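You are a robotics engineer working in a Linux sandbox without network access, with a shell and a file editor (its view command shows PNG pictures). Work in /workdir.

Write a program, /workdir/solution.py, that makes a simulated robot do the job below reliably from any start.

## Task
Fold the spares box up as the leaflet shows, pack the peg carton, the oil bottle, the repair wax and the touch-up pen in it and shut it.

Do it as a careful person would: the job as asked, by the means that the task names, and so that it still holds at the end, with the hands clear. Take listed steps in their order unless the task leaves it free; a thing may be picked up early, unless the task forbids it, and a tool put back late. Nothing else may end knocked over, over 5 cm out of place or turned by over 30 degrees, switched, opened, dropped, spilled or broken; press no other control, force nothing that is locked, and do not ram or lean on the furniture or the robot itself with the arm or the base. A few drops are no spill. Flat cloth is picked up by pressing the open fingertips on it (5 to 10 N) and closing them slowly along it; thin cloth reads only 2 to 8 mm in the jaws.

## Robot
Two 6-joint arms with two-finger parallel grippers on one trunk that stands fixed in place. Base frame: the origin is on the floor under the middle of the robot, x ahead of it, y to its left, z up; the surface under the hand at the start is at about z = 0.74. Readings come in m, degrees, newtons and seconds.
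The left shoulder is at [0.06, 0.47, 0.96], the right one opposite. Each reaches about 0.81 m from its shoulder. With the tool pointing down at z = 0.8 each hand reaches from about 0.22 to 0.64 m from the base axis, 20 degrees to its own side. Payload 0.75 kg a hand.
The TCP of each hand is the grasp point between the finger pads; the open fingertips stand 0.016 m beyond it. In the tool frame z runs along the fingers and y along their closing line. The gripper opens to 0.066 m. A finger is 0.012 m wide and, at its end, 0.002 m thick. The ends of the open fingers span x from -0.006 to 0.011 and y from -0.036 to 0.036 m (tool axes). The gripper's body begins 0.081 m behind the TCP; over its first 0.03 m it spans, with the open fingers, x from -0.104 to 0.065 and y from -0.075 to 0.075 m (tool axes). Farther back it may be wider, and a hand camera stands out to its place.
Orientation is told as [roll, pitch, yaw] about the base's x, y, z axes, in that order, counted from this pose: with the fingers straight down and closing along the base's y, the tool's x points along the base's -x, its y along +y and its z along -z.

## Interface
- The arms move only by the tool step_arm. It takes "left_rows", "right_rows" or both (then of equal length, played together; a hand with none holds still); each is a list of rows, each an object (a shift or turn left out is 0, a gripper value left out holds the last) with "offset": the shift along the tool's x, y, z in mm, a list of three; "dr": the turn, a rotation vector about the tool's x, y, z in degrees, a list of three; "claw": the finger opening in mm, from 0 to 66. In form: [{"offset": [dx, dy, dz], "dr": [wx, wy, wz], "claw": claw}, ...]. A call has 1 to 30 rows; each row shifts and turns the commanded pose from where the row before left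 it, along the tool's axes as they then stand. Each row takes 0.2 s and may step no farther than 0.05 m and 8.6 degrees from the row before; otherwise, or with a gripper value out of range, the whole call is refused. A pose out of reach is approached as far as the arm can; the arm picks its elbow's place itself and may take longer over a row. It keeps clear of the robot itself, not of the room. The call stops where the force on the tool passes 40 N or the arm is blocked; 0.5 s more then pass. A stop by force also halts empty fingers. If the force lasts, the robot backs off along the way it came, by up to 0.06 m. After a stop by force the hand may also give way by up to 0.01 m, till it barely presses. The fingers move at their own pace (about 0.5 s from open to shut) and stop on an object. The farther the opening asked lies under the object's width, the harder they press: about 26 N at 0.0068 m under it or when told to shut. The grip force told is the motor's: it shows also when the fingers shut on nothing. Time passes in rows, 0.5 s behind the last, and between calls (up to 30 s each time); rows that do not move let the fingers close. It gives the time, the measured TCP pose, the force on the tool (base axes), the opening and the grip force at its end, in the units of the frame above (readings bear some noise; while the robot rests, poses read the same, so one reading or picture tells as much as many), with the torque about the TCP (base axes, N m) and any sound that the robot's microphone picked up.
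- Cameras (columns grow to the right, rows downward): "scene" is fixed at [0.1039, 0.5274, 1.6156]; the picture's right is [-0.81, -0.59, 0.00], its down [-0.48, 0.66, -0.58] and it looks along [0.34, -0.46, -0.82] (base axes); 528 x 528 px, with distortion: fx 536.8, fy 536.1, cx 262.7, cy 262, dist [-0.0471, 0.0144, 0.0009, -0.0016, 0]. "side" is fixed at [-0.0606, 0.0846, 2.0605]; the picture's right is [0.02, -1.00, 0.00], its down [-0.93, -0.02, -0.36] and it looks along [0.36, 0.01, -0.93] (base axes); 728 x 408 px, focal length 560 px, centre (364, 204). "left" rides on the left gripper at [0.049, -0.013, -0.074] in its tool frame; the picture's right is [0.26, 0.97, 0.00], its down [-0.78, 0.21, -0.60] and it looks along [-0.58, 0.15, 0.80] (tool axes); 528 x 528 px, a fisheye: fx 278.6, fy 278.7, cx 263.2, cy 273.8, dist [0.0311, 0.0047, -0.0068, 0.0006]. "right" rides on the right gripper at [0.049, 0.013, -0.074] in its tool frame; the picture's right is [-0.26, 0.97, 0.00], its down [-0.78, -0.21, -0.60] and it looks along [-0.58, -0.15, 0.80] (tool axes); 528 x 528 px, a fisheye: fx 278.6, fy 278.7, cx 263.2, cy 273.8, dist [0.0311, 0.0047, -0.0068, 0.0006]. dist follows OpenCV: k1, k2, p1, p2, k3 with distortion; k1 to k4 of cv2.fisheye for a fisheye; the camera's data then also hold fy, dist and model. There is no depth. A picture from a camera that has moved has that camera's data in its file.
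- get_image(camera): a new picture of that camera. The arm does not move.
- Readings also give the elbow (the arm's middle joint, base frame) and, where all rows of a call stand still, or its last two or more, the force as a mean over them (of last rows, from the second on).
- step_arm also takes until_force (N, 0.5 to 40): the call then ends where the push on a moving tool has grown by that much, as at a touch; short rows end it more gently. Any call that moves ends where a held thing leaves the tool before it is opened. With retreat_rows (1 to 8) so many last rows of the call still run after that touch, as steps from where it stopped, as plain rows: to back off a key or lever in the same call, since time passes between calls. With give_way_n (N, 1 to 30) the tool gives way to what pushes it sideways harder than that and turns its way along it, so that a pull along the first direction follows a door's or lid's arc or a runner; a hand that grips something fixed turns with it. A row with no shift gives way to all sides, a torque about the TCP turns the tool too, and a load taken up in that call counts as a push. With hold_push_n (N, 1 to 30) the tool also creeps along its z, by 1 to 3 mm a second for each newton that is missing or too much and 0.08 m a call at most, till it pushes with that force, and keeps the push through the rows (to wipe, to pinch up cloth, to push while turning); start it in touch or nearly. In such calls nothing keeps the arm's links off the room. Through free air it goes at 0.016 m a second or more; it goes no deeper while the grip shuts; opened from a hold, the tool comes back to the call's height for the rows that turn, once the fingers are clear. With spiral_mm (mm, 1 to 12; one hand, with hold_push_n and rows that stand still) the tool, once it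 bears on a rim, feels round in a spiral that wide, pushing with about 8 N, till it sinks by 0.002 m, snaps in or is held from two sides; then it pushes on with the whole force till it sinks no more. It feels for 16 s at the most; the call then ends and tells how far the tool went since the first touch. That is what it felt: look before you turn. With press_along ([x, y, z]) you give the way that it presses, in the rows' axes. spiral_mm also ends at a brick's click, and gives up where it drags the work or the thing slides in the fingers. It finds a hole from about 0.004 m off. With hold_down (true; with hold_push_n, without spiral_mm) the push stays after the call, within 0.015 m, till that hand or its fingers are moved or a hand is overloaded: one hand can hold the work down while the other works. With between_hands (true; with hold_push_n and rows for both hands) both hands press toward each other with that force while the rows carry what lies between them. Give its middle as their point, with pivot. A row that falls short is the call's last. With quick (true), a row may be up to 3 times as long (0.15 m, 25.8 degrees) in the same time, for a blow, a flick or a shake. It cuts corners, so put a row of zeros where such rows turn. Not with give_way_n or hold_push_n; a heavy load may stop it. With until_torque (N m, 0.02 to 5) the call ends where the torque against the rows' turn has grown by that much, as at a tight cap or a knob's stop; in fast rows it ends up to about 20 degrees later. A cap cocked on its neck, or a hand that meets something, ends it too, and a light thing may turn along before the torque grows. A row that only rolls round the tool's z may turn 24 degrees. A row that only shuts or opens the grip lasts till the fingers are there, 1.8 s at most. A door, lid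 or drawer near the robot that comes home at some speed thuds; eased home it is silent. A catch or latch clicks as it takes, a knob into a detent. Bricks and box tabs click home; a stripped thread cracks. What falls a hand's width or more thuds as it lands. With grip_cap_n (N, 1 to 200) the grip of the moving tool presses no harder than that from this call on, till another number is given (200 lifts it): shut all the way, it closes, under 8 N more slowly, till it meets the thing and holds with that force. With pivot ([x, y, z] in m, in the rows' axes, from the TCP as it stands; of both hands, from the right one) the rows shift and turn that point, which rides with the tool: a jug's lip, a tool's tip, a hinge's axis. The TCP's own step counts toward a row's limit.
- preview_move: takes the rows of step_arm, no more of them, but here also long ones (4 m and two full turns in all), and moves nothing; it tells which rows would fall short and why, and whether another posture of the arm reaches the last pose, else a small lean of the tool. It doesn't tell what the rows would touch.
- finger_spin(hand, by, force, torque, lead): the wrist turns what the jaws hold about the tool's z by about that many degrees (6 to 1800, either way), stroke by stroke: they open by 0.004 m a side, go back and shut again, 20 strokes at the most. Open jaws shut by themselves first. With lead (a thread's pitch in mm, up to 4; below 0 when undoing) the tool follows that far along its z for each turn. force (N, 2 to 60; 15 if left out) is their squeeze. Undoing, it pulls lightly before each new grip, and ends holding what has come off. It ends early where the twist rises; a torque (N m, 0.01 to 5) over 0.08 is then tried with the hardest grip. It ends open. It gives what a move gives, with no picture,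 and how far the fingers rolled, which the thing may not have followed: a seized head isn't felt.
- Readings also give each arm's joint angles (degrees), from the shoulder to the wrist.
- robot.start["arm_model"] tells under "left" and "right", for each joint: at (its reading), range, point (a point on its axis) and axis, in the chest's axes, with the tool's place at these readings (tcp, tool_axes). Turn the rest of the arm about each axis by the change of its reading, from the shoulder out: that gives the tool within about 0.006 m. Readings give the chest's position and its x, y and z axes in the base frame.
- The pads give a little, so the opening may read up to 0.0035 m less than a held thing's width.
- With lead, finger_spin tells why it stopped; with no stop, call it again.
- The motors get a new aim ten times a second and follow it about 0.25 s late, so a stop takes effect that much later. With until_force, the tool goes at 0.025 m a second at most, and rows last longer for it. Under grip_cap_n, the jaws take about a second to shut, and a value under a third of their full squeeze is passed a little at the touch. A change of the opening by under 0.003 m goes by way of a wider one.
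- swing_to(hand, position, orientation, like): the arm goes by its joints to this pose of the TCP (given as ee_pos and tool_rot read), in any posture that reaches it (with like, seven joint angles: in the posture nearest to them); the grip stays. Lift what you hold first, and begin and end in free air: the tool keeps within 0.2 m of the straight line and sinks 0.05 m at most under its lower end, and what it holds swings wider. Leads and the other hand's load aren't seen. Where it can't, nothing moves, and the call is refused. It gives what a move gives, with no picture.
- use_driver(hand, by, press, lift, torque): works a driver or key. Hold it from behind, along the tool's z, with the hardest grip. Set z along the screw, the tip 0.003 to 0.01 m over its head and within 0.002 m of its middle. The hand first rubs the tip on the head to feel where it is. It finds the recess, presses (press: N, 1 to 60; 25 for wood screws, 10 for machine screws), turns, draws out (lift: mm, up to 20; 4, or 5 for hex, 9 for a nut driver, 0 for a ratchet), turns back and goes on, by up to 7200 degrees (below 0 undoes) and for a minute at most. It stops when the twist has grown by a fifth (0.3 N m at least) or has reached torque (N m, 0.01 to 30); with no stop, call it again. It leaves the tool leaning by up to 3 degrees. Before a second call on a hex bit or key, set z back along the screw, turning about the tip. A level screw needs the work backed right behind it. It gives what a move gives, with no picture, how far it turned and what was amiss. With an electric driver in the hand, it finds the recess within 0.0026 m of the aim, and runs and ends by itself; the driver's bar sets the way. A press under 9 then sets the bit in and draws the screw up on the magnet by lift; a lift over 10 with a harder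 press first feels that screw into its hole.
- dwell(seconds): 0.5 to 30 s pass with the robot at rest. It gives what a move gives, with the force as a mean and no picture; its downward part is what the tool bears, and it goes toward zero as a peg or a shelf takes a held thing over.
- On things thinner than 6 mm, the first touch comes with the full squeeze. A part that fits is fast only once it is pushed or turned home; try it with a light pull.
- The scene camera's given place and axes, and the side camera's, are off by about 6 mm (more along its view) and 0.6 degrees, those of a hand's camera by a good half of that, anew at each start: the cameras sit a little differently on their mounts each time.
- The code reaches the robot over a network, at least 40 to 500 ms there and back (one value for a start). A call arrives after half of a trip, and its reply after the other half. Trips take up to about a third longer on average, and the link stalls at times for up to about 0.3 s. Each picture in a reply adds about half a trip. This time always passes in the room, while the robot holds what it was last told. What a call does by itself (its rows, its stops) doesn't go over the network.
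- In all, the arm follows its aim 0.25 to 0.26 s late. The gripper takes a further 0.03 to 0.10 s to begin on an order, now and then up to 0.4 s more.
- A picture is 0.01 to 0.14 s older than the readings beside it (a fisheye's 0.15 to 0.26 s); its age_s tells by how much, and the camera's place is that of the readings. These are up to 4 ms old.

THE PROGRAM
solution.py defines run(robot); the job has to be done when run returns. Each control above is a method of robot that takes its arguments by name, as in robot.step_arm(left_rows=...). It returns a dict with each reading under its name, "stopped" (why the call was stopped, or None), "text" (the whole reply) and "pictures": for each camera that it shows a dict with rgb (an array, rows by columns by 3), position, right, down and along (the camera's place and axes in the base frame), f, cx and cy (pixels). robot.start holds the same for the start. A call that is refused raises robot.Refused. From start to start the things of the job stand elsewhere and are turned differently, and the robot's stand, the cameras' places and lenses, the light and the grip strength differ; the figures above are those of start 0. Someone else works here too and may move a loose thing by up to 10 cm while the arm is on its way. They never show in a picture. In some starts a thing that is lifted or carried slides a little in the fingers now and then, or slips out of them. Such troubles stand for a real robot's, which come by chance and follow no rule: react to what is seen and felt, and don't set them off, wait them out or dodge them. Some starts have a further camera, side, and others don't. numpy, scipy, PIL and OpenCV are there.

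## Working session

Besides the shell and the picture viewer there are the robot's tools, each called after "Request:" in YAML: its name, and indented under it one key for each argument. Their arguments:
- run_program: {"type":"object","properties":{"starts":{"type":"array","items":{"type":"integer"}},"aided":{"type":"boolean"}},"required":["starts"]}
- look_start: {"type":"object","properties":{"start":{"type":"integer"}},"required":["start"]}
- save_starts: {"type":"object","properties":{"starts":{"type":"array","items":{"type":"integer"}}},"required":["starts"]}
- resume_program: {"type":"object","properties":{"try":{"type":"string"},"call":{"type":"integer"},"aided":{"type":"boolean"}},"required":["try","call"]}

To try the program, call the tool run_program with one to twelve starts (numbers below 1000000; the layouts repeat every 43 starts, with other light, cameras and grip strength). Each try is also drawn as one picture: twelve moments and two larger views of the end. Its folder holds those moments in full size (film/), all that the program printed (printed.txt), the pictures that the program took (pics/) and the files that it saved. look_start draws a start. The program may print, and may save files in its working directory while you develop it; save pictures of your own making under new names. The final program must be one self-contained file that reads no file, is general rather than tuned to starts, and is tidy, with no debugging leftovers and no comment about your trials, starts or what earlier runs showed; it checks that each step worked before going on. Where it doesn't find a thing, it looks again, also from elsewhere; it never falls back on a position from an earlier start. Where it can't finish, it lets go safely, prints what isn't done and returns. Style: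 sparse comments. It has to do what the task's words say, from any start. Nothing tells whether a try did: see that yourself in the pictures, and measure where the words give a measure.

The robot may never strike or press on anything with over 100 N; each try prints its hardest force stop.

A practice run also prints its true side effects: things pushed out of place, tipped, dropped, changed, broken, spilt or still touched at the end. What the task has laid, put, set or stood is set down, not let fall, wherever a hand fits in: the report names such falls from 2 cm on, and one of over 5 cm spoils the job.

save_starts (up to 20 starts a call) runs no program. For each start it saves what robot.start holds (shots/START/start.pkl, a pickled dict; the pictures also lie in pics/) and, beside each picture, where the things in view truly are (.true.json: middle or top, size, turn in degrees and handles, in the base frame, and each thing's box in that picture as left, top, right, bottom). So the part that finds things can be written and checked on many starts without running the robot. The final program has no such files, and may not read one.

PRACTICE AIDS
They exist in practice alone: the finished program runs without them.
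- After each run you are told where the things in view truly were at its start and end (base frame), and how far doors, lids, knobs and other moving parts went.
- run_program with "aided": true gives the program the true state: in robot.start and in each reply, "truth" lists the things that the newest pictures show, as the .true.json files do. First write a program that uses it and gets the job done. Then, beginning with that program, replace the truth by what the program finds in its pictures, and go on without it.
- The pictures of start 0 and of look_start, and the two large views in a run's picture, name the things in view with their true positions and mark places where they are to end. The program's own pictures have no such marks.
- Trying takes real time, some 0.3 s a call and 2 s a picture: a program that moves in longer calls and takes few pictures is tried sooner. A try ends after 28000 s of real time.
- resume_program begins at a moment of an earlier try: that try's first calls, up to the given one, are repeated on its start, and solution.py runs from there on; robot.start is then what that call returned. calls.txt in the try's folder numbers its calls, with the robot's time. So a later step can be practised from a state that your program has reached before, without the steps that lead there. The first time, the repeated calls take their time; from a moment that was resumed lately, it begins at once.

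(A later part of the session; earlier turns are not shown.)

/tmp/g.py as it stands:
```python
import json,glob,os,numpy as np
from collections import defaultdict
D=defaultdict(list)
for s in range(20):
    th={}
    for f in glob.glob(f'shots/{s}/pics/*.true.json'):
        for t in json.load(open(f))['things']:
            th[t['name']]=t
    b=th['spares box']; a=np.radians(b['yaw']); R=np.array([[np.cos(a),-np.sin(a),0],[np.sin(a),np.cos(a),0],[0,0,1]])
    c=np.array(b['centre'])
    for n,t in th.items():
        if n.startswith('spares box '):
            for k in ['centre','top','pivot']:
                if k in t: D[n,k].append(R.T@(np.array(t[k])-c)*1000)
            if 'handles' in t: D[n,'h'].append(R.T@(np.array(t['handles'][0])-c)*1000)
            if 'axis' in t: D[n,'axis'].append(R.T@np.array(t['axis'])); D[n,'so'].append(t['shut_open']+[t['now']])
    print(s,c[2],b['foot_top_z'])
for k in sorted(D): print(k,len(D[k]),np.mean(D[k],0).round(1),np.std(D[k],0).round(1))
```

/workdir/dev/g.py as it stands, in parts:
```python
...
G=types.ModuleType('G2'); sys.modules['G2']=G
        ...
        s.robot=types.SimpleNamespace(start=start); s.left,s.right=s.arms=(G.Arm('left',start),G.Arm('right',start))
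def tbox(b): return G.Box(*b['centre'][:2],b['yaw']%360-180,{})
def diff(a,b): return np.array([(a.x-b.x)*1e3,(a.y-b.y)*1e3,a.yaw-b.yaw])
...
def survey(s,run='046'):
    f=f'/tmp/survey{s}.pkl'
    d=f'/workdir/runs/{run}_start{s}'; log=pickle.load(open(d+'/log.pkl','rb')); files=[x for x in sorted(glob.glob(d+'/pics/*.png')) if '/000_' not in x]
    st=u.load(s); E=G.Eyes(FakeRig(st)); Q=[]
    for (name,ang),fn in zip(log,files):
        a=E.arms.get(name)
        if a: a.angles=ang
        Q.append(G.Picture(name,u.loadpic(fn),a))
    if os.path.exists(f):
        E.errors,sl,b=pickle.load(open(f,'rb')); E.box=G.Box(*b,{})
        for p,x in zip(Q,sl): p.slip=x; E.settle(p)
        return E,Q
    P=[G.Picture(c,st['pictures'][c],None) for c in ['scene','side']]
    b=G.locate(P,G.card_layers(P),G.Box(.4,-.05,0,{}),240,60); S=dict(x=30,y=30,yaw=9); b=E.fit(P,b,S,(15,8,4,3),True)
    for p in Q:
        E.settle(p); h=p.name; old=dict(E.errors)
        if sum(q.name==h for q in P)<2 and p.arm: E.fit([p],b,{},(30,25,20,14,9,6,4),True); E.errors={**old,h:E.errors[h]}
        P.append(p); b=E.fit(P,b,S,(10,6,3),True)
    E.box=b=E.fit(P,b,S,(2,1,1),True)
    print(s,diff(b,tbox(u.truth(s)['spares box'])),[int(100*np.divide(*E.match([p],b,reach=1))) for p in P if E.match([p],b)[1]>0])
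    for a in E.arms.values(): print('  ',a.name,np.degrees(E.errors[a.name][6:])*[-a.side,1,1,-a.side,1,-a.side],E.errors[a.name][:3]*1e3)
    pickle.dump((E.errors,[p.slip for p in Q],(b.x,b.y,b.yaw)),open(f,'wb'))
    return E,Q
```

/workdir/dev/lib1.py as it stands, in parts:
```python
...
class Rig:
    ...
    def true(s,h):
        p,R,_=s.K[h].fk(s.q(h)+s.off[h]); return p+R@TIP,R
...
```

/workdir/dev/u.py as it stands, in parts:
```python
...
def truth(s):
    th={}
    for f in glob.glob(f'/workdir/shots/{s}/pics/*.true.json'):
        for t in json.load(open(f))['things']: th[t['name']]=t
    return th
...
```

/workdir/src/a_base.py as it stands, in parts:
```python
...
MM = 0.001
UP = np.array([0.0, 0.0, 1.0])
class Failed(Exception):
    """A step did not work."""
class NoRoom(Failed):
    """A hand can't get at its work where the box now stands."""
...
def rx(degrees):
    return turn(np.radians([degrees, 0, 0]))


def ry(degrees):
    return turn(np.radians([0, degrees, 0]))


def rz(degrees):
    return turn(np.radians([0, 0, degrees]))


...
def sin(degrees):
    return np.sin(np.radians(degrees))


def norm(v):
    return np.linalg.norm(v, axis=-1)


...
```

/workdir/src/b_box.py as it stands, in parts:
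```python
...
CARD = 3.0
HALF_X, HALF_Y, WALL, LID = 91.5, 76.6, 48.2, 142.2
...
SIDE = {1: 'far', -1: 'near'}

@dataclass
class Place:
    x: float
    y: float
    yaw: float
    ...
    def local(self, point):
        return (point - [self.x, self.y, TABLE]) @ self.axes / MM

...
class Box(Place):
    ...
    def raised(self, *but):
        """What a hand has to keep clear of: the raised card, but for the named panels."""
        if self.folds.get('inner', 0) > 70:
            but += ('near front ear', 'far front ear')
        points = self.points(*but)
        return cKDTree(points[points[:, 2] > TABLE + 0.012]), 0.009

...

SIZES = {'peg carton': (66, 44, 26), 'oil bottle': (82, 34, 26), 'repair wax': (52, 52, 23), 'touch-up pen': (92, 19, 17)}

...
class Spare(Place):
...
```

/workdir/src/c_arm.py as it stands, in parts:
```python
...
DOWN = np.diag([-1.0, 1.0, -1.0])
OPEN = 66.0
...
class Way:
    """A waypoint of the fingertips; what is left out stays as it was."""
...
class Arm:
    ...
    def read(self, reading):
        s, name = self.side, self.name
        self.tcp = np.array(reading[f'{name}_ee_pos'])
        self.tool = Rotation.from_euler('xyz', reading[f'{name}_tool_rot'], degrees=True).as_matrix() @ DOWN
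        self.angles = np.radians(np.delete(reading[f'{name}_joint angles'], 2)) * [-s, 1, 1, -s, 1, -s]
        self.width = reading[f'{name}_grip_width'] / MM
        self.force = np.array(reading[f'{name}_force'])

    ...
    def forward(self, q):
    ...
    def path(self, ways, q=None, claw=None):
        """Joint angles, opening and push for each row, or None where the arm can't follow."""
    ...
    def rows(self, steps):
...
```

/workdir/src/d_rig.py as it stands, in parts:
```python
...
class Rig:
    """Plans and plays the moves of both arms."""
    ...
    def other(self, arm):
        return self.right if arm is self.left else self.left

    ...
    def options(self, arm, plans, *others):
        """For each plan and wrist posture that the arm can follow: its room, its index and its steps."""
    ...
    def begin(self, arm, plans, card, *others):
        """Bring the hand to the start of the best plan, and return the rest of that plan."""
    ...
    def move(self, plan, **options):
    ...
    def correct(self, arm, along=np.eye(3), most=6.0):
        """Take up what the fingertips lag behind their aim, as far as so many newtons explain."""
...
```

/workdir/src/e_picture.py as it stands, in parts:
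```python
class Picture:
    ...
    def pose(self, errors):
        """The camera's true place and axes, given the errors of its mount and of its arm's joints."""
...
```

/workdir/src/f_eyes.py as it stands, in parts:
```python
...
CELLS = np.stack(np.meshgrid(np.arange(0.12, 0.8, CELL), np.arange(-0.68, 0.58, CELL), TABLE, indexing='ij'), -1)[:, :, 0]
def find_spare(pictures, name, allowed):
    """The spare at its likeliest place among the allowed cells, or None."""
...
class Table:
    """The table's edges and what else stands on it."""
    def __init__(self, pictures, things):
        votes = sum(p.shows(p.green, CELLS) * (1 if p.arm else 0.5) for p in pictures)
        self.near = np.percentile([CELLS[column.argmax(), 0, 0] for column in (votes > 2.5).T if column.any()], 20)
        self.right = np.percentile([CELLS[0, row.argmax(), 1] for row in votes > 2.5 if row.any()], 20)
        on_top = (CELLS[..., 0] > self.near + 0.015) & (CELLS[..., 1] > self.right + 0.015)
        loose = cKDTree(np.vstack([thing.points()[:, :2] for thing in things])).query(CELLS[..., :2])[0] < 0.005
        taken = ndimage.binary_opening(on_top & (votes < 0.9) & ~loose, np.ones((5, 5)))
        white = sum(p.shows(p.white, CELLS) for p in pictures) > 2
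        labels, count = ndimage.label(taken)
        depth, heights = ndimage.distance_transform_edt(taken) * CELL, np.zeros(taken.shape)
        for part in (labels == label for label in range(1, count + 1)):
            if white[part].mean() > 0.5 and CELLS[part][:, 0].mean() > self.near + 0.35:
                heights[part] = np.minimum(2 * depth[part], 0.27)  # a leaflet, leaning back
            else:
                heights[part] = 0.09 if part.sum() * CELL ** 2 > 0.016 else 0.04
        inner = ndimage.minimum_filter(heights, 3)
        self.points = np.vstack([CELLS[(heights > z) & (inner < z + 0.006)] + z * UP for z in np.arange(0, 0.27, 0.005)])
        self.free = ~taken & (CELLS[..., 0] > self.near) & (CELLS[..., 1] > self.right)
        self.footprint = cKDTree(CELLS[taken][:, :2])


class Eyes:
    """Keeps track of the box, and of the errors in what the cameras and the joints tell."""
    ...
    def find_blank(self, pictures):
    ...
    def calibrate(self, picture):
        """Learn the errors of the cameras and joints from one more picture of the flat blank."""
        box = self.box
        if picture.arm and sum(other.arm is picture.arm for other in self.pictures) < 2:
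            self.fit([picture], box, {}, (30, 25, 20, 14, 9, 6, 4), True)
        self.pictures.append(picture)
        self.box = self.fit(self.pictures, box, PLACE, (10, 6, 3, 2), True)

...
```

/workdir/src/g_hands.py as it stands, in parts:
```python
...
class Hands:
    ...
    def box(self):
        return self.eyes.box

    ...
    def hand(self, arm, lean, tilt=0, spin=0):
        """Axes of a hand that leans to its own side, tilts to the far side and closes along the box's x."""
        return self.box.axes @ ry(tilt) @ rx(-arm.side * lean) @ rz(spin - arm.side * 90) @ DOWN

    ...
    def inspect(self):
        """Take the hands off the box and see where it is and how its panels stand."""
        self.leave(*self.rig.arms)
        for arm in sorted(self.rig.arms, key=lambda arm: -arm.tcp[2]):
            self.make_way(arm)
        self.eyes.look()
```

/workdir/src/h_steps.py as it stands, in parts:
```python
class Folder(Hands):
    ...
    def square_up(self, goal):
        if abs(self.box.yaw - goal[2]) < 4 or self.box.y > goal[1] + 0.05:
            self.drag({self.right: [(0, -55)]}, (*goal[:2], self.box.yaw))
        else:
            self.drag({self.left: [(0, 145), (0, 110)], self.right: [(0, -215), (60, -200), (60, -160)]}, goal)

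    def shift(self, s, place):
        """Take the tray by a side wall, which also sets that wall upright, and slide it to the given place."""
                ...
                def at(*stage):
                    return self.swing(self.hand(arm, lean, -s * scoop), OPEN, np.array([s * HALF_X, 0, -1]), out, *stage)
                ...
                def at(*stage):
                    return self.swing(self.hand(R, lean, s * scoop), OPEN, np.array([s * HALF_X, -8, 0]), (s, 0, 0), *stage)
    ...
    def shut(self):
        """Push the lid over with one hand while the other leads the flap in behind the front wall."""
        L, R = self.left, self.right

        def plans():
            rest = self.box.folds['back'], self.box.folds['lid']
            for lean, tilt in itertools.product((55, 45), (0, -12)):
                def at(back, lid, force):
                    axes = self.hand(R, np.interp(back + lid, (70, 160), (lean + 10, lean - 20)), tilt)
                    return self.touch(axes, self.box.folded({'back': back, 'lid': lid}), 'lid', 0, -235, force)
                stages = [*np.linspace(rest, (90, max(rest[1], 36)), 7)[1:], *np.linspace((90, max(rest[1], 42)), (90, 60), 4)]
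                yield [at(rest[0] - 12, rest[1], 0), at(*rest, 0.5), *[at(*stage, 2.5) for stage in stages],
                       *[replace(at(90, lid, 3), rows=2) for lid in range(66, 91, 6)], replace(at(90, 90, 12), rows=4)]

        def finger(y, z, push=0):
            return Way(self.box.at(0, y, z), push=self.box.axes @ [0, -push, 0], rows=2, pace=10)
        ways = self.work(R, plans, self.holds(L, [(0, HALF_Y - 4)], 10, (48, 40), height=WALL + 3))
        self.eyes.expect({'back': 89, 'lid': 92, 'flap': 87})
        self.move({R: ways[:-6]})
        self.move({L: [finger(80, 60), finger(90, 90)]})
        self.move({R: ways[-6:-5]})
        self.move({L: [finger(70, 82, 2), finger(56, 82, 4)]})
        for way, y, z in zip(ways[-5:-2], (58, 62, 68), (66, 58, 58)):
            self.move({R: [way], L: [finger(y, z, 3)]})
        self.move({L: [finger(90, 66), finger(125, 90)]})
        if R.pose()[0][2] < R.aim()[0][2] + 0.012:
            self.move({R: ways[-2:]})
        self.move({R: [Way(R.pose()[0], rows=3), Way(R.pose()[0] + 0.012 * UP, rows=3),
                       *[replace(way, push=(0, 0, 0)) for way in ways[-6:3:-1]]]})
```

```bash
cd /workdir; python3 - <<'E'
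s=open('src/h_steps.py').read()
s=s[:s.index("        self.move({R: [Way(R.pose()[0], rows=3)")]
open('src/h_steps.py','w').write(s)
s=open('src/b_box.py').read()
s=s.replace('''

@dataclass
class Place:''','''

def ear(s, end):
    return f"{SIDE[s]} {'front' if end > 0 else 'back'} ear"


@dataclass
class Place:''')
open('src/b_box.py','w').write(s)
s=open('src/f_eyes.py').read()
s=s.replace("        self.points = np.vstack([CELLS[(heights > z) & (inner < z + 0.006)] + z * UP for z in np.arange(0, 0.27, 0.005)])","        shell = [CELLS[(heights > z) & (inner < z + 0.006)] + z * UP for z in np.arange(0, 0.27, 0.005)]\n        self.clutter = cKDTree(np.vstack(shell))").replace("        self.footprint = cKDTree(CELLS[taken][:, :2])\n","")
open('src/f_eyes.py','w').write(s)
E
cat > src/i_pack.py <<'E'


# Where the hands look from: x, y, z, lean, tilt, spin.
TOURS = {
    'right': [(0.33, -0.25, 0.97, 0, 0, -90), (0.38, -0.06, 0.95, 20, 0, -90), (0.45, -0.25, 0.87, 0, -10, -90),
              (0.30, -0.15, 0.86, 20, 0, -45), (0.42, -0.10, 0.85, 40, 0, 0), (0.34, -0.15, 0.87, 10, -10, 60),
              (0.35, -0.26, 0.85, 0, 0, 0), (0.40, -0.20, 0.87, 50, -10, -60), (0.34, -0.32, 0.92, 10, 0, -30)],
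    'left': [(0.33, 0.25, 0.98, 0, 0, 90), (0.47, 0.22, 0.95, 0, -5, 90), (0.45, 0.05, 0.92, 20, -10, 90),
             (0.28, 0.08, 0.91, 10, 0, 90), (0.33, -0.05, 0.86, 30, 0, 45), (0.42, -0.08, 0.85, 45, -10, 0),
             (0.32, -0.02, 0.86, 15, 0, 0), (0.38, -0.02, 0.87, 15, -20, -60), (0.36, 0.12, 0.93, 0, -10, -90),
             (0.36, 0.18, 0.94, 10, 0, 0)],
}
SLOTS = {'peg carton': (5, -36), 'repair wax': (5, 29), 'oil bottle': (-52, -6), 'touch-up pen': (57, -6)}


class Packer(Folder):
    """Finding and moving the spares."""

    def tour(self, arm):
        for *spot, lean, tilt, spin in TOURS[arm.name]:
            try:
                self.begin(arm, [[Way(np.array(spot), self.box.axes.T @ self.hand(arm, lean, tilt, spin), OPEN)]])
            except NoRoom:
                continue
            yield self.eyes.picture(arm.name)

    def mind(self, *but):
        """Tell the planner what stands on the table."""
        spares = [(cKDTree(spare.points()), 0.008) for name, spare in self.spares.items() if name not in but]
        self.rig.obstacles = [(self.table.clutter, 0.012), *spares]

    def search(self, *names):
        """Look for spares all over the table, from one place after another."""
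        pictures = []
        for picture in self.tour(self.left):
            pictures.append(picture)
            if len(pictures) == 1:
                pictures += [self.eyes.picture(name) for name in (*self.eyes.fixed, 'right')]
                continue
            found = {name: find_spare(pictures, name, self.table.free) for name in names}
            if all(found.values()):
                self.spares.update(found)
                return self.mind()
        raise Failed('a spare is nowhere to be seen')

    def sighted(self, spare, within):
        near = self.table.free & (norm(CELLS - spare.at(0, 0, 0)) < within)
        return find_spare([self.eyes.picture('left')], spare.name, near)

    def grasp(self, spare, lean, tilt, spin, claw, lift=0.0):
        axes = spare.axes @ rz(spin) @ ry(lean) @ rx(tilt) @ DOWN
        _, width, height = SIZES[spare.name]
        low = height / 2 - 7 + abs(sin(lean)) * 5.5 + abs(sin(tilt)) * width / 2
        middle = height / 2 + 1
        return Way(spare.at(0, 0, middle + lift) + axes[:, 2] / axes[2, 2] * (low - middle) * MM, axes, claw, pace=12)

    def grasps(self, spare):
        """The ways to take hold of a spare where it lies, the upright ones first."""
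        spins = range(0, 360, 30 if spare.name == 'repair wax' else 180)
        holds = itertools.product((0, 12, -12, 24, -24, 32, -32), (0, 10, -10, 20, -20), spins)
        for hold in sorted(holds, key=lambda hold: abs(hold[0]) + 3 * abs(hold[1])):
            for play in (24, 13):
                claw = min(SIZES[spare.name][1] + play, OPEN)
                ways = [self.grasp(spare, *hold, claw, 45), self.grasp(spare, *hold, claw)]
                if any(room > -0.004 for room, _, _ in self.rig.options(self.left, [ways], self.box.raised())):
                    yield hold, ways
                    break

    def transfers(self, spare, goals, floor, lift):
        L, width = self.left, SIZES[spare.name][1]
        for (lean, tilt, spin), take in self.grasps(spare):
            for goal, flip in itertools.product(goals, (0, 180)):
                def there(claw, height):
                    return self.grasp(goal, lean, 0, flip, claw, height)
                up, over = self.grasp(spare, lean, tilt, spin, width - 12, lift), there(width - 12, lift)
                half = replace(up, at=(up.at + over.at) / 2, pace=18)
                for carry in ([half, replace(over, pace=18)], [replace(over, pace=18)]):
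                    ways = [*take, Way(claw=width - 12, rows=5), up, *carry, there(width - 12, floor + 30),
                            replace(there(width - 12, floor), pace=7), Way(push=-4 * UP, rows=2),
                            Way(claw=width + 9, rows=4), there(width + 9, 55)]
                    steps = next((option[2] for option in self.rig.options(L, [ways]) if option[0] > -0.004), None)
                    if steps and self.load_room(spare, take[-1], steps[len(L.path(take, steps[0][0])):]) > 0.004:
                        yield goal, ways

    def load_room(self, spare, grasp, steps):
        load = (spare.points() - grasp.at) @ grasp.axes
        poses = [self.left.forward(q) for q, _, _ in steps[10:]]
        return min(self.table.clutter.query(load @ axes.T + tip)[0].min() for tip, axes, _ in poses)

    def transfer(self, name, goals, floor, lift):
        """Pick a spare up and set it down at one of the goals."""
        L = self.left
        self.mind(name)
        for _ in range(5):
            spare = self.spares[name]
            goal, ways = next(self.transfers(spare, goals, floor, lift), (None, None))
            if goal is None:
                raise NoRoom(f'the left hand has no way to carry the {name}')
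            ways = self.begin(L, [ways])
            seen = self.sighted(spare, 0.13)
            if seen is None:
                self.search(name)
                self.mind(name)
                continue
            self.spares[name] = seen
            if np.percentile(cKDTree(spare.points()).query(seen.points())[0], 95) < 0.005:
                break
        else:
            raise Failed(f'the {name} is not where it seemed')
        ways[0] = replace(ways[0], at=ways[0].at + seen.at(0, 0, 0) - spare.at(0, 0, 0))
        self.settle(L)
        self.move({L: ways[:2]})
        if L.width < L.claw + 4:
            raise Failed(f'the fingers missed the {name}')
        self.move({L: ways[2:-5]})
        self.settle(L)
        self.move({L: ways[-5:]})
        L.trim = np.zeros(6)
        self.spares[name] = self.sighted(goal, 0.05) or spare

    def settle(self, arm):
        self.rig.correct(arm)
        self.move({arm: [Way()]})

    def packed(self, name):
        x, y, _ = self.box.local(self.spares[name].points()).T
        return np.abs(x).max() < 80 and -78 < y.min() and y.max() < 61

    def pack(self, name):
        slot = Spare(*self.box.at(*SLOTS[name], 0)[:2], self.box.yaw + 90, name)
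        self.transfer(name, [slot], CARD, WALL + 16)

    def set_aside(self, name, zone):
        """Move a spare to the nearest free place outside the zone."""
        spare, goals = self.spares[name], []
        others = cKDTree(np.vstack([other.points() for other in self.spares.values() if other is not spare]))
        spots = CELLS[::3, ::3][self.table.free[::3, ::3]]
        spots = spots[(spots[:, 0] > self.table.near + 0.06) & (norm((spots - self.left.shoulder)[:, :2]) < 0.61)]
        for spot, yaw in itertools.product(spots[spots[:, 1] < 0.35], (0, 45, 90, 135)):
            goal = Spare(*spot[:2], yaw, name)
            points = goal.points()[::2]
            room = min(tree.query(points)[0].min() - margin
                       for tree, margin in ((zone, 0.014), (others, 0.018), (self.table.clutter, 0.018)))
            if room > 0:
                goals.append((norm(spot - spare.at(0, 0, 0)) - 8 * min(room, 0.02), goal))
        self.transfer(name, [goal for _, goal in sorted(goals, key=lambda option: option[0])[:20]], 0, 40)
E
cat > src/j_job.py <<'E'


class Job(Packer):
    def survey(self):
        """Find the blank, learn the errors of the cameras and joints from it, and map the table."""
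        eyes = self.eyes
        pictures = list(self.tour(self.right)) + [eyes.picture(name) for name in eyes.fixed]
        pictures += list(self.tour(self.left)) + [eyes.picture(name) for name in eyes.fixed]
        if not (eyes.find_blank([p for p in pictures if not p.arm]) or eyes.find_blank(pictures[:2])):
            raise Failed('the blank is nowhere to be seen')
        for picture in pictures:
            if picture not in eyes.pictures:
                eyes.calibrate(picture)
        for arm in self.rig.arms:
            arm.error = eyes.errors[arm.name][6:]
            arm.joints = arm.joints + arm.error
        at_hand = norm(CELLS - self.box.at(0, 280, 0)) < 0.32
        views = [picture for picture in pictures if picture.arm is not self.right]
        self.spares = {name: spare for name in SIZES if (spare := find_spare(views, name, at_hand))}
        self.table = Table(pictures, [self.box, *self.spares.values()])
        self.mind()

    def places(self, *places, margin=0.085):
        return [(max(x, self.table.near + margin), y, yaw) for x, y, yaw in places]

    def stands(self, x, y, yaw):
        return abs(self.box.x - x) < 0.007 and abs(self.box.y - y) < 0.01 and abs(self.box.yaw - yaw) < 4

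    def bring(self, place):
        walls = sorted((s for s in SIDE if self.box.folds[f'{SIDE[s]} side'] > 55),
                       key=lambda s: self.box.folds[f'{SIDE[s]} side'])
        if not walls:
            return self.square_up(place)
        try:
            self.shift(walls[0], place)
        except NoRoom:
            self.shift(walls[-1], place)

    def attempt(self, action, *args):
        """Do something and look at what came of it. Returns what went wrong, if anything."""
        trouble = None
        try:
            action(*args)
        except Failed as failure:
            print(f'{action.__name__}: {failure}')
            trouble = failure
        self.mind()
        self.inspect()
        return trouble

    def ensure(self, done, places, action, *args, tries=3):
        """Repeat an action till it shows, and move the box on to the next place where the hands lack room."""
        places = list(places)
        while tries and not done():
            if isinstance(self.attempt(action, *args), NoRoom) and places:
                self.attempt(self.bring, places.pop(0))
            else:
                tries -= 1
        return done()

    def fold(self, name, least, places, action, *args, enough=None):
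        self.ensure(lambda: self.box.folds[name] > least, places, action, *args)
        if self.box.folds[name] <= (least if enough is None else enough):
            raise Failed(f'the {name} stands at only {self.box.folds[name]:.0f} degrees')

    def lay_out(self):
        """Lay the blank square between the hands, with the spares out of its way."""
        def zone(y):
            return cKDTree(np.vstack([Box(*place, self.box.folds).points() for place in ((x, y, 0), (x - 0.025, y, 0))]))

        def in_zone(y):
            return [name for name, spare in self.spares.items() if zone(y).query(spare.points())[0].min() < 0.008]
        x = self.flat_place[0]
        for name in in_zone(-0.14):
            self.ensure(lambda: name not in in_zone(-0.14), (), self.set_aside, name, zone(-0.135), tries=2)
        self.ensure(lambda: self.stands(*self.flat_place), (), self.square_up, self.flat_place, tries=6)

    @property
    def flat_place(self):
        return max(0.398, self.table.near + 0.15), -0.14, 0

    def raise_sides(self):
        x, y, _ = self.flat_place
        places = [(x, y, 0), (x - 0.008, y + 0.015, 0), (x + 0.008, y + 0.015, 0)]
        for s in (-1, 1):
            self.fold(f'{SIDE[s]} side', 8, places, self.ease_side, s, enough=5)
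        for s in (1, -1):
            self.fold(f'{SIDE[s]} side', 72, places, self.fold_side, s, enough=60)

    def fold_ears(self):
        for s, end in ((-1, -1), (-1, 1), (1, -1), (1, 1)):
            places = self.places(*[(0.4 - s * dx, y, 0) for dx, y in ((0.015, -0.135), (0.025, -0.12), (0.035, -0.11))])
            self.fold(ear(s, end), 50, places, self.fold_ear, s, end)
            self.fold(ear(s, end), 68 if end > 0 else 50, places, self.pinch_ear, s, end, enough=50)

    def fold_front(self):
        places = self.places((0.37, -0.11, -3), (0.37, -0.095, -5), (0.36, -0.085, 0))
        self.fold('front', 10, self.places((0.385, -0.135, 0), (0.37, -0.15, 0)), self.ease_front)
        for s in (-1, 1):
            self.fold(f'{SIDE[s]} side', 82, (), self.shift, s, places[0], enough=75)
        self.fold('inner', 80, places, self.roll_front)
        for x in (0, -45, 45, 0):
            self.ensure(lambda: self.rig.heard.count('click') > 1, places, self.lock_front, x, tries=1)
        if 'click' not in self.rig.heard:
            raise Failed('the tabs did not click home')

    def fold_back(self):
        for s in (1, -1):
            places = self.places((0.385 - s * 0.015, -0.1, 0), (0.385, -0.085, 0))
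            self.fold(ear(s, -1), 87, places, self.pinch_ear, s, -1, enough=80)
        self.fold('back', 25, self.places((0.37, -0.105, -3), (0.38, -0.12, 0)), self.raise_back)

    def fold_lid(self):
        for s in (1, -1):
            name = f'{SIDE[s]} wing'
            places = self.places((0.37, -0.1, -3), (0.36, -0.09, -8)) if s > 0 else self.last_places
            self.fold(name, 55, places, self.bend, name)
            self.fold(name, 88, places, self.wring, name, enough=82)
        self.fold('flap', 62, self.last_places, self.bend, 'flap', enough=50)

    @property
    def last_places(self):
        return self.places((0.39, -0.08, 18), (0.38, -0.065, 22), (0.4, -0.07, 12), margin=0.1)

    def pack_spares(self):
        self.search(*SIZES)
        for name in SLOTS:
            if not self.ensure(lambda: self.packed(name), self.last_places, self.pack, name, tries=4):
                raise Failed(f'the {name} is not in the box')

    def is_shut(self):
        return self.box.folds['back'] > 82 and self.box.folds['back'] + self.box.folds['lid'] > 177

    def shut_lid(self):
        self.spares = {}
        if not self.ensure(self.is_shut, self.last_places, self.shut):
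            raise Failed('the lid does not stay shut')

    def steps(self):
        return [self.survey, self.lay_out, self.raise_sides, self.fold_ears, self.fold_front, self.fold_back,
                self.fold_lid, self.pack_spares, self.shut_lid]
E
sed -i 's|        box = self.box\n        if picture.arm||' src/f_eyes.py; python3 - <<'E'
s=open('/workdir/src/f_eyes.py').read()
s=s.replace("        box = self.box\n        if picture.arm and","        box = self.box\n        self.settle(picture)\n        if picture.arm and")
open('/workdir/src/f_eyes.py','w').write(s)
s=open('/workdir/dev/g.py').read()
s=s.replace("G.Box(*b,{})","G.Box(*b,dict.fromkeys(G.NAMES,0.))").replace("b['yaw']%360-180,{})","b['yaw']%360-180,dict.fromkeys(G.NAMES,0.))").replace("G.Box(.4,-.05,0,{})","E.box")
open('/workdir/dev/g.py','w').write(s)
E
cat > dev/dry.py <<'E'
# kinematic dry run on true layouts: python3 dev/dry.py START... ; V=1 verbose
from g import *
import json
from scipy.spatial import cKDTree
class Rb:
    def __init__(s,st): s.start=st
    def preview_move(s,**k): return {'text':''}
rng=np.random.default_rng(0)
def mv(self,plan,**k):
    n=0
    for a,w in plan.items():
        st=a.path(w)
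        if st is None: raise G.Failed('UNREACH')
        a.rows(st); a.angles=a.joints; tip,a.tool,_=a.forward(a.joints); a.tcp=tip-a.tool@G.TIP; a.width=8 if a.claw==0 else a.claw+10*(a.claw in(32,22,40,7)); n=max(n,len(st))
    self.t+=n*.2+1.2
G.Rig.move=mv; G.Rig.dwell=lambda s,t:0; G.Eyes.look=G.Eyes.glance=lambda *a:0
G.Packer.search=lambda *a:0; G.Packer.sighted=lambda s,sp,w:sp
def job(n,foot=.39):
    T=[x for f in glob.glob(f'/workdir/shots/{n}/pics/*.true.json') for x in json.load(open(f))['things']]
    o=np.min([x['centre'] for x in T if x['name']=='screw-in leg'],0); e=o[0]-.075; ly=o[1]; t=u.truth(n)
    j=G.Job(Rb(u.load(n))); j.rig.t=0; j.eyes.box=tbox(t['spares box']); j.rig.heard=''
    j.spares={k:G.Spare(*t[k]['centre'][:2],t[k]['yaw'],k) for k in G.SIZES}
    X,Y=G.CELLS[...,0],G.CELLS[...,1]
    white=((X>e+foot)&(Y>ly-.73)&(Y<ly-.3))|((X>e+.425)&(Y>ly-.27)&(Y<ly+.15))
    occ=white|((X>e+.04)&(X<e+.2)&(Y>ly-.032)&(Y<ly+.125))|((X>e+.228)&(X<e+.335)&(Y>ly+.012)&(Y<ly+.12))|((X>e+.07)&(X<e+.32)&(Y>ly+.155))
    P=types.SimpleNamespace(arm=1,green=3.*(~occ&(X>e)&(Y>ly-.76)),white=3.*white,shows=lambda l,c:l)
    j.table=G.Table([P],[j.box]); j.mind()
    G.Eyes.picture=lambda *a:0
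    for a in j.rig.arms[::-1]: list(j.tour(a))
    return j
def run(n,first=1,last=99):
    j=job(n); at=G.Job.attempt; out=[]; G.print=lambda *a:0
    def attempt(action,*a):
        t=time.time(); r=at(j,action,*a); nm=action.__name__
        if nm=='lock_front' and not r: j.rig.heard='click click'
        if r or nm in('bring','set_aside') or os.environ.get('V'): out.append(nm+''.join(' '+(str(x) if not isinstance(x,tuple) else '%.3f,%.3f,%d'%x) for x in a if not isinstance(x,cKDTree))+('!'+str(r)[4:22] if r else '')+(f'[{time.time()-t:.0f}s]' if time.time()-t>8 else ''))
        return r
    j.attempt=attempt
    try:
        for st in j.steps()[first:last]: st()
        res='OK'
    except G.Failed as f: res='FAILED '+str(f)
    print(n,f'e{j.table.near:.3f}',res,int(j.rig.t),'; '.join(out),flush=True); return j
if __name__=='__main__':
    for n in sys.argv[1:]: run(int(n))
E
export OMP_NUM_THREADS=1 OPENBLAS_NUM_THREADS=1; (time python3 dev/dry.py 16 9 > /tmp/o1 2>&1) 2>&1 | grep real & python3 dev/dry.py 2 4 > /tmp/o2 2>&1; wait; cat /tmp/o1 /tmp/o2
```

```text
real	0m22.750s
16 e0.188 FAILED the near side stands at only 75 degrees 396 
9 e0.288 FAILED the near side stands at only 75 degrees 405 fold_ear 1 1!hands have no room; bring 0.385,-0.135,0
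2 e0.188 FAILED the near side stands at only 75 degrees 378 
4 e0.236 FAILED the near side stands at only 75 degrees 408 set_aside repair wax[8s]
```

```bash
cd /workdir && wc -l src/*.py dev/*.py && cat src/a_base.py src/b_box.py src/c_arm.py
```

```text
    65 src/a_base.py
   124 src/b_box.py
   147 src/c_arm.py
   149 src/d_rig.py
   151 src/e_picture.py
   208 src/f_eyes.py
   105 src/g_hands.py
   292 src/h_steps.py
   146 src/i_pack.py
   141 src/j_job.py
    45 dev/dry.py
    26 dev/feas.py
     2 dev/film.py
    62 dev/fit0.py
    42 dev/g.py
    23 dev/hand.py
    30 dev/kin.py
    23 dev/lay.py
    45 dev/lib0.py
    57 dev/lib1.py
    11 dev/loc.py
    30 dev/main.py
     5 dev/main1.py
     6 dev/main2.py
    10 dev/main_b.py
    10 dev/mont.py
    67 dev/old_first_steps.py
   356 dev/old_h_steps.py
     9 dev/ov.py
   147 dev/sim.py
    11 dev/top.py
    82 dev/truth_eyes.py
    33 dev/u.py
  2660 total
"""Fold the spares box, pack the four spares in it and shut it."""
import itertools
from dataclasses import dataclass, replace

import cv2
import numpy as np
from scipy import ndimage
from scipy.optimize import least_squares
from scipy.spatial import ConvexHull, cKDTree
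from scipy.spatial.transform import Rotation

TABLE = 0.74
MM = 0.001
UP = np.array([0.0, 0.0, 1.0])


class Failed(Exception):
    """A step did not work."""


class NoRoom(Failed):
    """A hand can't get at its work where the box now stands."""


def turn(vector):
    return cv2.Rodrigues(np.asarray(vector, float))[0]


def turn_between(a, b):
    return Rotation.from_matrix(a.T @ b).as_rotvec()


def rx(degrees):
    return turn(np.radians([degrees, 0, 0]))


def ry(degrees):
    return turn(np.radians([0, degrees, 0]))


def rz(degrees):
    return turn(np.radians([0, 0, degrees]))


def cos(degrees):
    return np.cos(np.radians(degrees))


def sin(degrees):
    return np.sin(np.radians(degrees))


def norm(v):
    return np.linalg.norm(v, axis=-1)


def unit(v):
    v = np.asarray(v, float)
    return v / (norm(v)[..., None] + 1e-12)


def corners(xs, ys, zs):
    return np.array(list(itertools.product(xs, ys, zs)), float)


# The box's frame, in mm: x to the far side wall, y to the front wall, z up from the table.
CARD = 3.0
HALF_X, HALF_Y, WALL, LID = 91.5, 76.6, 48.2, 142.2


def mirrored(half):
    return half + [(-x, y) for x, y in reversed(half)]


def blank_panels():
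    """Each panel's parent, crease (a point, and the way out from it) and flat outline."""
    panels = {
        'base': (None, (0, 0), (1, 0), mirrored([(91.5, -76.6), (91.5, 76.6)])),
        'front': ('base', (0, 76.6), (0, 1), mirrored([(92.5, 76.6), (92.5, 124.8)])),
        'rim': ('front', (0, 124.8), (0, 1), mirrored([(88.8, 124.8), (88.8, 131.4)])),
        'inner': ('rim', (0, 131.4), (0, 1), mirrored([(88.8, 131.4), (85.8, 175.8)])),
        'back': ('base', (0, -76.6), (0, -1), mirrored([(92.5, -124.8), (92.5, -76.6)])),
        'lid': ('back', (0, -124.8), (0, -1), mirrored([(87.7, -267), (87.7, -124.8)])),
        'flap': ('lid', (0, -267), (0, -1), mirrored([(71, -307), (82, -267)])),
    }
    for s, tag in ((1, 'far'), (-1, 'near')):
        for name, parent, point, out, outline in (
            ('side', 'base', (91.5, 0), (1, 0), [(91.5, -73.3), (139.8, -73.3), (139.8, 73.3), (91.5, 73.3)]),
            ('front ear', f'{tag} side', (116, 73.3), (0, 1),
             [(94.5, 73.3), (137.6, 73.3), (137.6, 112.5), (127.5, 131.7), (94.5, 131.7)]),
            ('back ear', f'{tag} side', (116, -73.3), (0, -1),
             [(94.5, -127.2), (128, -127.2), (137.6, -109), (137.6, -73.3), (94.5, -73.3)]),
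            ('wing', 'lid', (87.7, -195), (1, 0),
             [(87.7, -259.5), (127.2, -245), (127.2, -172), (116, -151), (104, -138), (96, -132), (87.7, -130)]),
            ('tab', 'inner', (50, 175.8), (0, 1), [(31, 175.8), (69, 175.8), (65, 178.6), (35, 178.6)]),
        ):
            panels[f'{tag} {name}'] = (parent, (s * point[0], point[1]), (s * out[0], out[1]),
                                       [(s * x, y) for x, y in outline[::s]])
    return panels


def inside(outline, points, margin=0.0):
    sides = ConvexHull(outline).equations
    return np.all(points[:, :2] @ sides[:, :2].T + sides[:, 2] <= margin, axis=1)


def grid(outline):
    ticks = [np.linspace(a, b, int((b - a) / 4) + 2) for a, b in zip(np.min(outline, 0), np.max(outline, 0))]
    points = corners(*ticks, [0])
    return points[inside(outline, points, 1)] * MM


PANELS = blank_panels()
GRIDS = {name: grid(panel[3]) for name, panel in PANELS.items()}
SIDE = {1: 'far', -1: 'near'}


def ear(s, end):
    return f"{SIDE[s]} {'front' if end > 0 else 'back'} ear"


@dataclass
class Place:
    x: float
    y: float
    yaw: float

    @property
    def axes(self):
        return rz(self.yaw)

    def at(self, x, y, z):
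        return np.array([self.x, self.y, TABLE]) + self.axes @ [x, y, z] * MM

    def local(self, point):
        return (point - [self.x, self.y, TABLE]) @ self.axes / MM

    def moved(self, x, y, yaw):
        return replace(self, x=self.x + x * MM, y=self.y + y * MM, yaw=self.yaw + yaw)


@dataclass
class Box(Place):
    folds: dict

    def folded(self, folds):
        return replace(self, folds={**self.folds, **folds})

    def frames(self):
        """For each panel, the motion from the flat blank's middle plane (m) to the base frame."""
        frames = {None: (self.axes, self.at(0, 0, CARD / 2))}
        for name, (parent, point, out, _) in PANELS.items():
            rot, shift = frames[parent]
            fold = turn(np.radians(self.folds.get(name, 0.0)) * np.array([out[1], -out[0], 0.0]))
            pivot = np.array([*point, 0.0]) * MM
            frames[name] = (rot @ fold, shift + rot @ (pivot - fold @ pivot))
        return frames

    def on(self, panel, x, y, z=0.0):
        rot, shift = self.frames()[panel]
        return rot @ [x, y, z] * MM + shift

    def raised(self, *but):
        """What a hand has to keep clear of: the raised card, but for the named panels."""
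        if self.folds.get('inner', 0) > 70:
            but += ('near front ear', 'far front ear')
        points = self.points(*but)
        return cKDTree(points[points[:, 2] > TABLE + 0.012]), 0.009

    def points(self, *but):
        return np.vstack([GRIDS[name] @ rot.T + shift for name, (rot, shift) in self.frames().items()
                          if name and name not in but])


SIZES = {'peg carton': (66, 44, 26), 'oil bottle': (82, 34, 26), 'repair wax': (52, 52, 23), 'touch-up pen': (92, 19, 17)}


@dataclass
class Spare(Place):
    name: str

    def points(self):
        length, width, height = SIZES[self.name]
        x, y, z = corners(np.linspace(-1, 1, 15), np.linspace(-1, 1, int(width / 5) + 2), (0.15, 0.5, 0.9)).T
        solid = {'repair wax': np.hypot(x, y) < 1.02, 'oil bottle': (np.abs(x) < 0.6) | (np.abs(y) < 0.5),
                 'touch-up pen': np.hypot(y, 2 * z - 1) < 1.1}.get(self.name, z > 0)
        return np.c_[x * (length / 2 - 2), y * (width / 2 - 2), z * height][solid] * MM @ self.axes.T + self.at(0, 0, 0)


TIP = np.array([0.0025, 0.0, 0.016])
UPPER_ARM = np.array([0.0595, 0.0, 0.3])
FOREARM, HAND, REACH = 0.3, 0.1998, 0.601
LOW = np.radians([-170, -100, 12, -168, -100, -168])
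HIGH = np.radians([170, 67.5, 172, 168, 121, 168])
STIFFNESS = np.array([55, 265, 240, 40, 125, 10.0])
FRICTION = np.radians([0.2, 0.92, 0.45, 0.25, 0.3, 0.3])
SAG = np.radians([0, 0.3, 0, 0, 0.15, 0])
DOWN = np.diag([-1.0, 1.0, -1.0])
OPEN = 66.0


def hand_parts(side, claw):
    """Convex parts of a hand, from the middle between its fingertips."""
    finger = np.vstack([corners((-3, 8), (0, 2.2), [16]), corners((-20, 16), (3, 18), [-20]),
                        corners((-31, 25), (6, 27), [-50]), corners((-22, 17), (7, 27), [-78])]) + [0, claw / 2, 0]
    parts = [
        finger, finger * [1, -1, 1],
        corners((-20, 15), (-75, 75), (-103, -79)),
        corners((-35, 20), (-25, 25), (-135, -100)),
        corners((-70, -30), (-12, 12), (-130, -110)),
        np.array([[x, y, z] for x, z in ((-117, -118), (-100, -91), (-62, -110), (-78, -138)) for y in (-22, 22)]),
        corners((40, 65), (-13 * side - 11, -13 * side + 11), (-97, -74)),
        np.array([[34 * cos(a), 34 * sin(a), z] for a in range(0, 360, 45) for z in (-135, -222)]),
    ]
    return [part * MM - TIP for part in parts]


@dataclass
class Way:
    """A waypoint of the fingertips; what is left out stays as it was."""
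    at: np.ndarray = None
    axes: np.ndarray = None
    claw: float = None
    push: tuple = (0, 0, 0)
    rows: int = 1
    pace: float = 30
    by_joints: np.ndarray = None


class Arm:
    def __init__(self, name, reading):
        self.name = name
        self.side = 1 if name == 'left' else -1
        self.shoulder = np.array([0.06, 0.47 * self.side, 0.96])
        self.error = np.zeros(6)
        self.claw = OPEN
        self.read(reading)
        self.take_over()

    def read(self, reading):
        s, name = self.side, self.name
        self.tcp = np.array(reading[f'{name}_ee_pos'])
        self.tool = Rotation.from_euler('xyz', reading[f'{name}_tool_rot'], degrees=True).as_matrix() @ DOWN
        self.angles = np.radians(np.delete(reading[f'{name}_joint angles'], 2)) * [-s, 1, 1, -s, 1, -s]
        self.width = reading[f'{name}_grip_width'] / MM
        self.force = np.array(reading[f'{name}_force'])

    def take_over(self):
        """Go on from the measured pose."""
        self.command = (self.tcp, self.tool)
        self.joints = self.angles + self.error
        self.slack = np.zeros(6)
        self.trim = np.zeros(6)
        self.push = np.zeros(3)

    def forward(self, q):
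        frames = [rz(np.degrees(q[0]))]
        for axis, angle in zip((ry, ry, rz, ry, rz), np.degrees(q[1:])):
            frames.append(frames[-1] @ axis(angle))
        elbow = self.shoulder + frames[1] @ UPPER_ARM
        wrist = elbow + frames[2][:, 2] * FOREARM
        tip = wrist + frames[5] @ (TIP + HAND * UP)
        axes = np.array([frame[:, k] for frame, k in zip(frames, (2, 1, 1, 2, 1, 2))])
        levers = np.cross(axes, tip - [self.shoulder, self.shoulder, elbow, wrist, wrist, wrist])
        return tip, frames[5], levers

    def inverse(self, tip, axes, like):
        """The joint angles nearest to the given ones, or None."""
        d = tip - axes @ (TIP + HAND * UP) - self.shoulder
        upper, far = norm(UPPER_ARM), norm(d)
        if far > REACH:
            return None
        slope = np.arctan2(np.hypot(d[0], d[1]), d[2])
        q0 = np.arctan2(d[1], d[0])
        q1 = slope - np.arccos((upper ** 2 + far ** 2 - FOREARM ** 2) / (2 * upper * far))
        q1 -= np.arctan2(UPPER_ARM[0], UPPER_ARM[2])
        q2 = slope + np.arccos((FOREARM ** 2 + far ** 2 - upper ** 2) / (2 * FOREARM * far)) - q1
        w = (rz(np.degrees(q0)) @ ry(np.degrees(q1 + q2))).T @ axes
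        options = [np.array([q0, q1, q2, np.arctan2(s * w[1, 2], s * w[0, 2]), s * np.arccos(np.clip(w[2, 2], -1, 1)),
                             np.arctan2(s * w[2, 1], -s * w[2, 0])]) for s in (1, -1)]
        options = [q for q in options if np.all(q > LOW) and np.all(q < HIGH)]
        return min(options, key=lambda q: norm(q - like), default=None)

    def pose(self, error=None):
        """Where the fingertips truly are, and the hand's axes."""
        told, told_axes, _ = self.forward(self.angles)
        tip, axes, _ = self.forward(self.angles + (self.error if error is None else error))
        return tip + self.tcp + self.tool @ TIP - told, axes @ told_axes.T @ self.tool

    def aim(self):
        return self.forward(self.joints)[:2]

    def path(self, ways, q=None, claw=None):
        """Joint angles, opening and push for each row, or None where the arm can't follow."""
        q, claw, push = self.joints if q is None else q, self.claw if claw is None else claw, self.push
        steps = []
        for way in ways:
            q0, (tip, axes, _) = q, self.forward(q)
            claw = claw if way.claw is None else way.claw
            if way.by_joints is not None:
                poses = [self.forward(q0 + (way.by_joints - q0) * t) for t in np.linspace(0, 1, 7)]
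                shift = 6 * max(norm(a[0] - b[0]) for a, b in zip(poses, poses[1:]))
                spin = 6 * max(norm(turn_between(a[1], b[1])) for a, b in zip(poses, poses[1:]))
                spin = max(spin, np.abs(way.by_joints - q0).max() / 2)
            else:
                line = np.zeros(3) if way.at is None else way.at - tip
                twist = np.zeros(3) if way.axes is None else turn_between(axes, way.axes)
                shift, spin = norm(line), norm(twist)
            count = int(np.ceil(max(way.rows, shift / MM / way.pace, np.degrees(spin) / 6.5)))
            for t in np.arange(1, count + 1) / count:
                if way.by_joints is not None:
                    q = q0 + (way.by_joints - q0) * t
                else:
                    before, q = q, self.inverse(tip + line * t, axes @ turn(twist * t), q)
                    if q is None or np.abs(q - before).max() > 0.6:
                        return None
                steps.append((q, claw, push + (way.push - push) * t))
            push = np.array(way.push, float)
        return steps

    def row(self, last, q, push, limits=(np.inf, np.inf)):
        """The row from one commanded pose to the next, which makes up for the joints' softness and errors."""
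        tip, axes, _ = self.forward(q - self.error - SAG + self.forward(q)[2] @ push / STIFFNESS)
        shift, twist = last[1].T @ (tip - axes @ TIP - last[0]), turn_between(last[1], axes)
        share = 1 / max(1, norm(shift) / limits[0], np.degrees(norm(twist)) / limits[1])
        return ({'offset': (shift * share / MM).tolist(), 'dr': np.degrees(twist * share).tolist()},
                (last[0] + last[1] @ shift * share, last[1] @ turn(twist * share)))

    def rows(self, steps):
        rows = []
        for i, (q, claw, push) in enumerate(steps):
            self.slack = np.clip(self.slack + (q - self.joints) / np.radians(0.25), -1, 1) * (i < len(steps) - 1)
            self.joints, self.claw, self.push = q, claw, push
            row, self.command = self.row(self.command, q + FRICTION * self.slack + self.trim, push, (0.049, 8.5))
            rows.append({**row, 'claw': float(claw)})
        return rows
```

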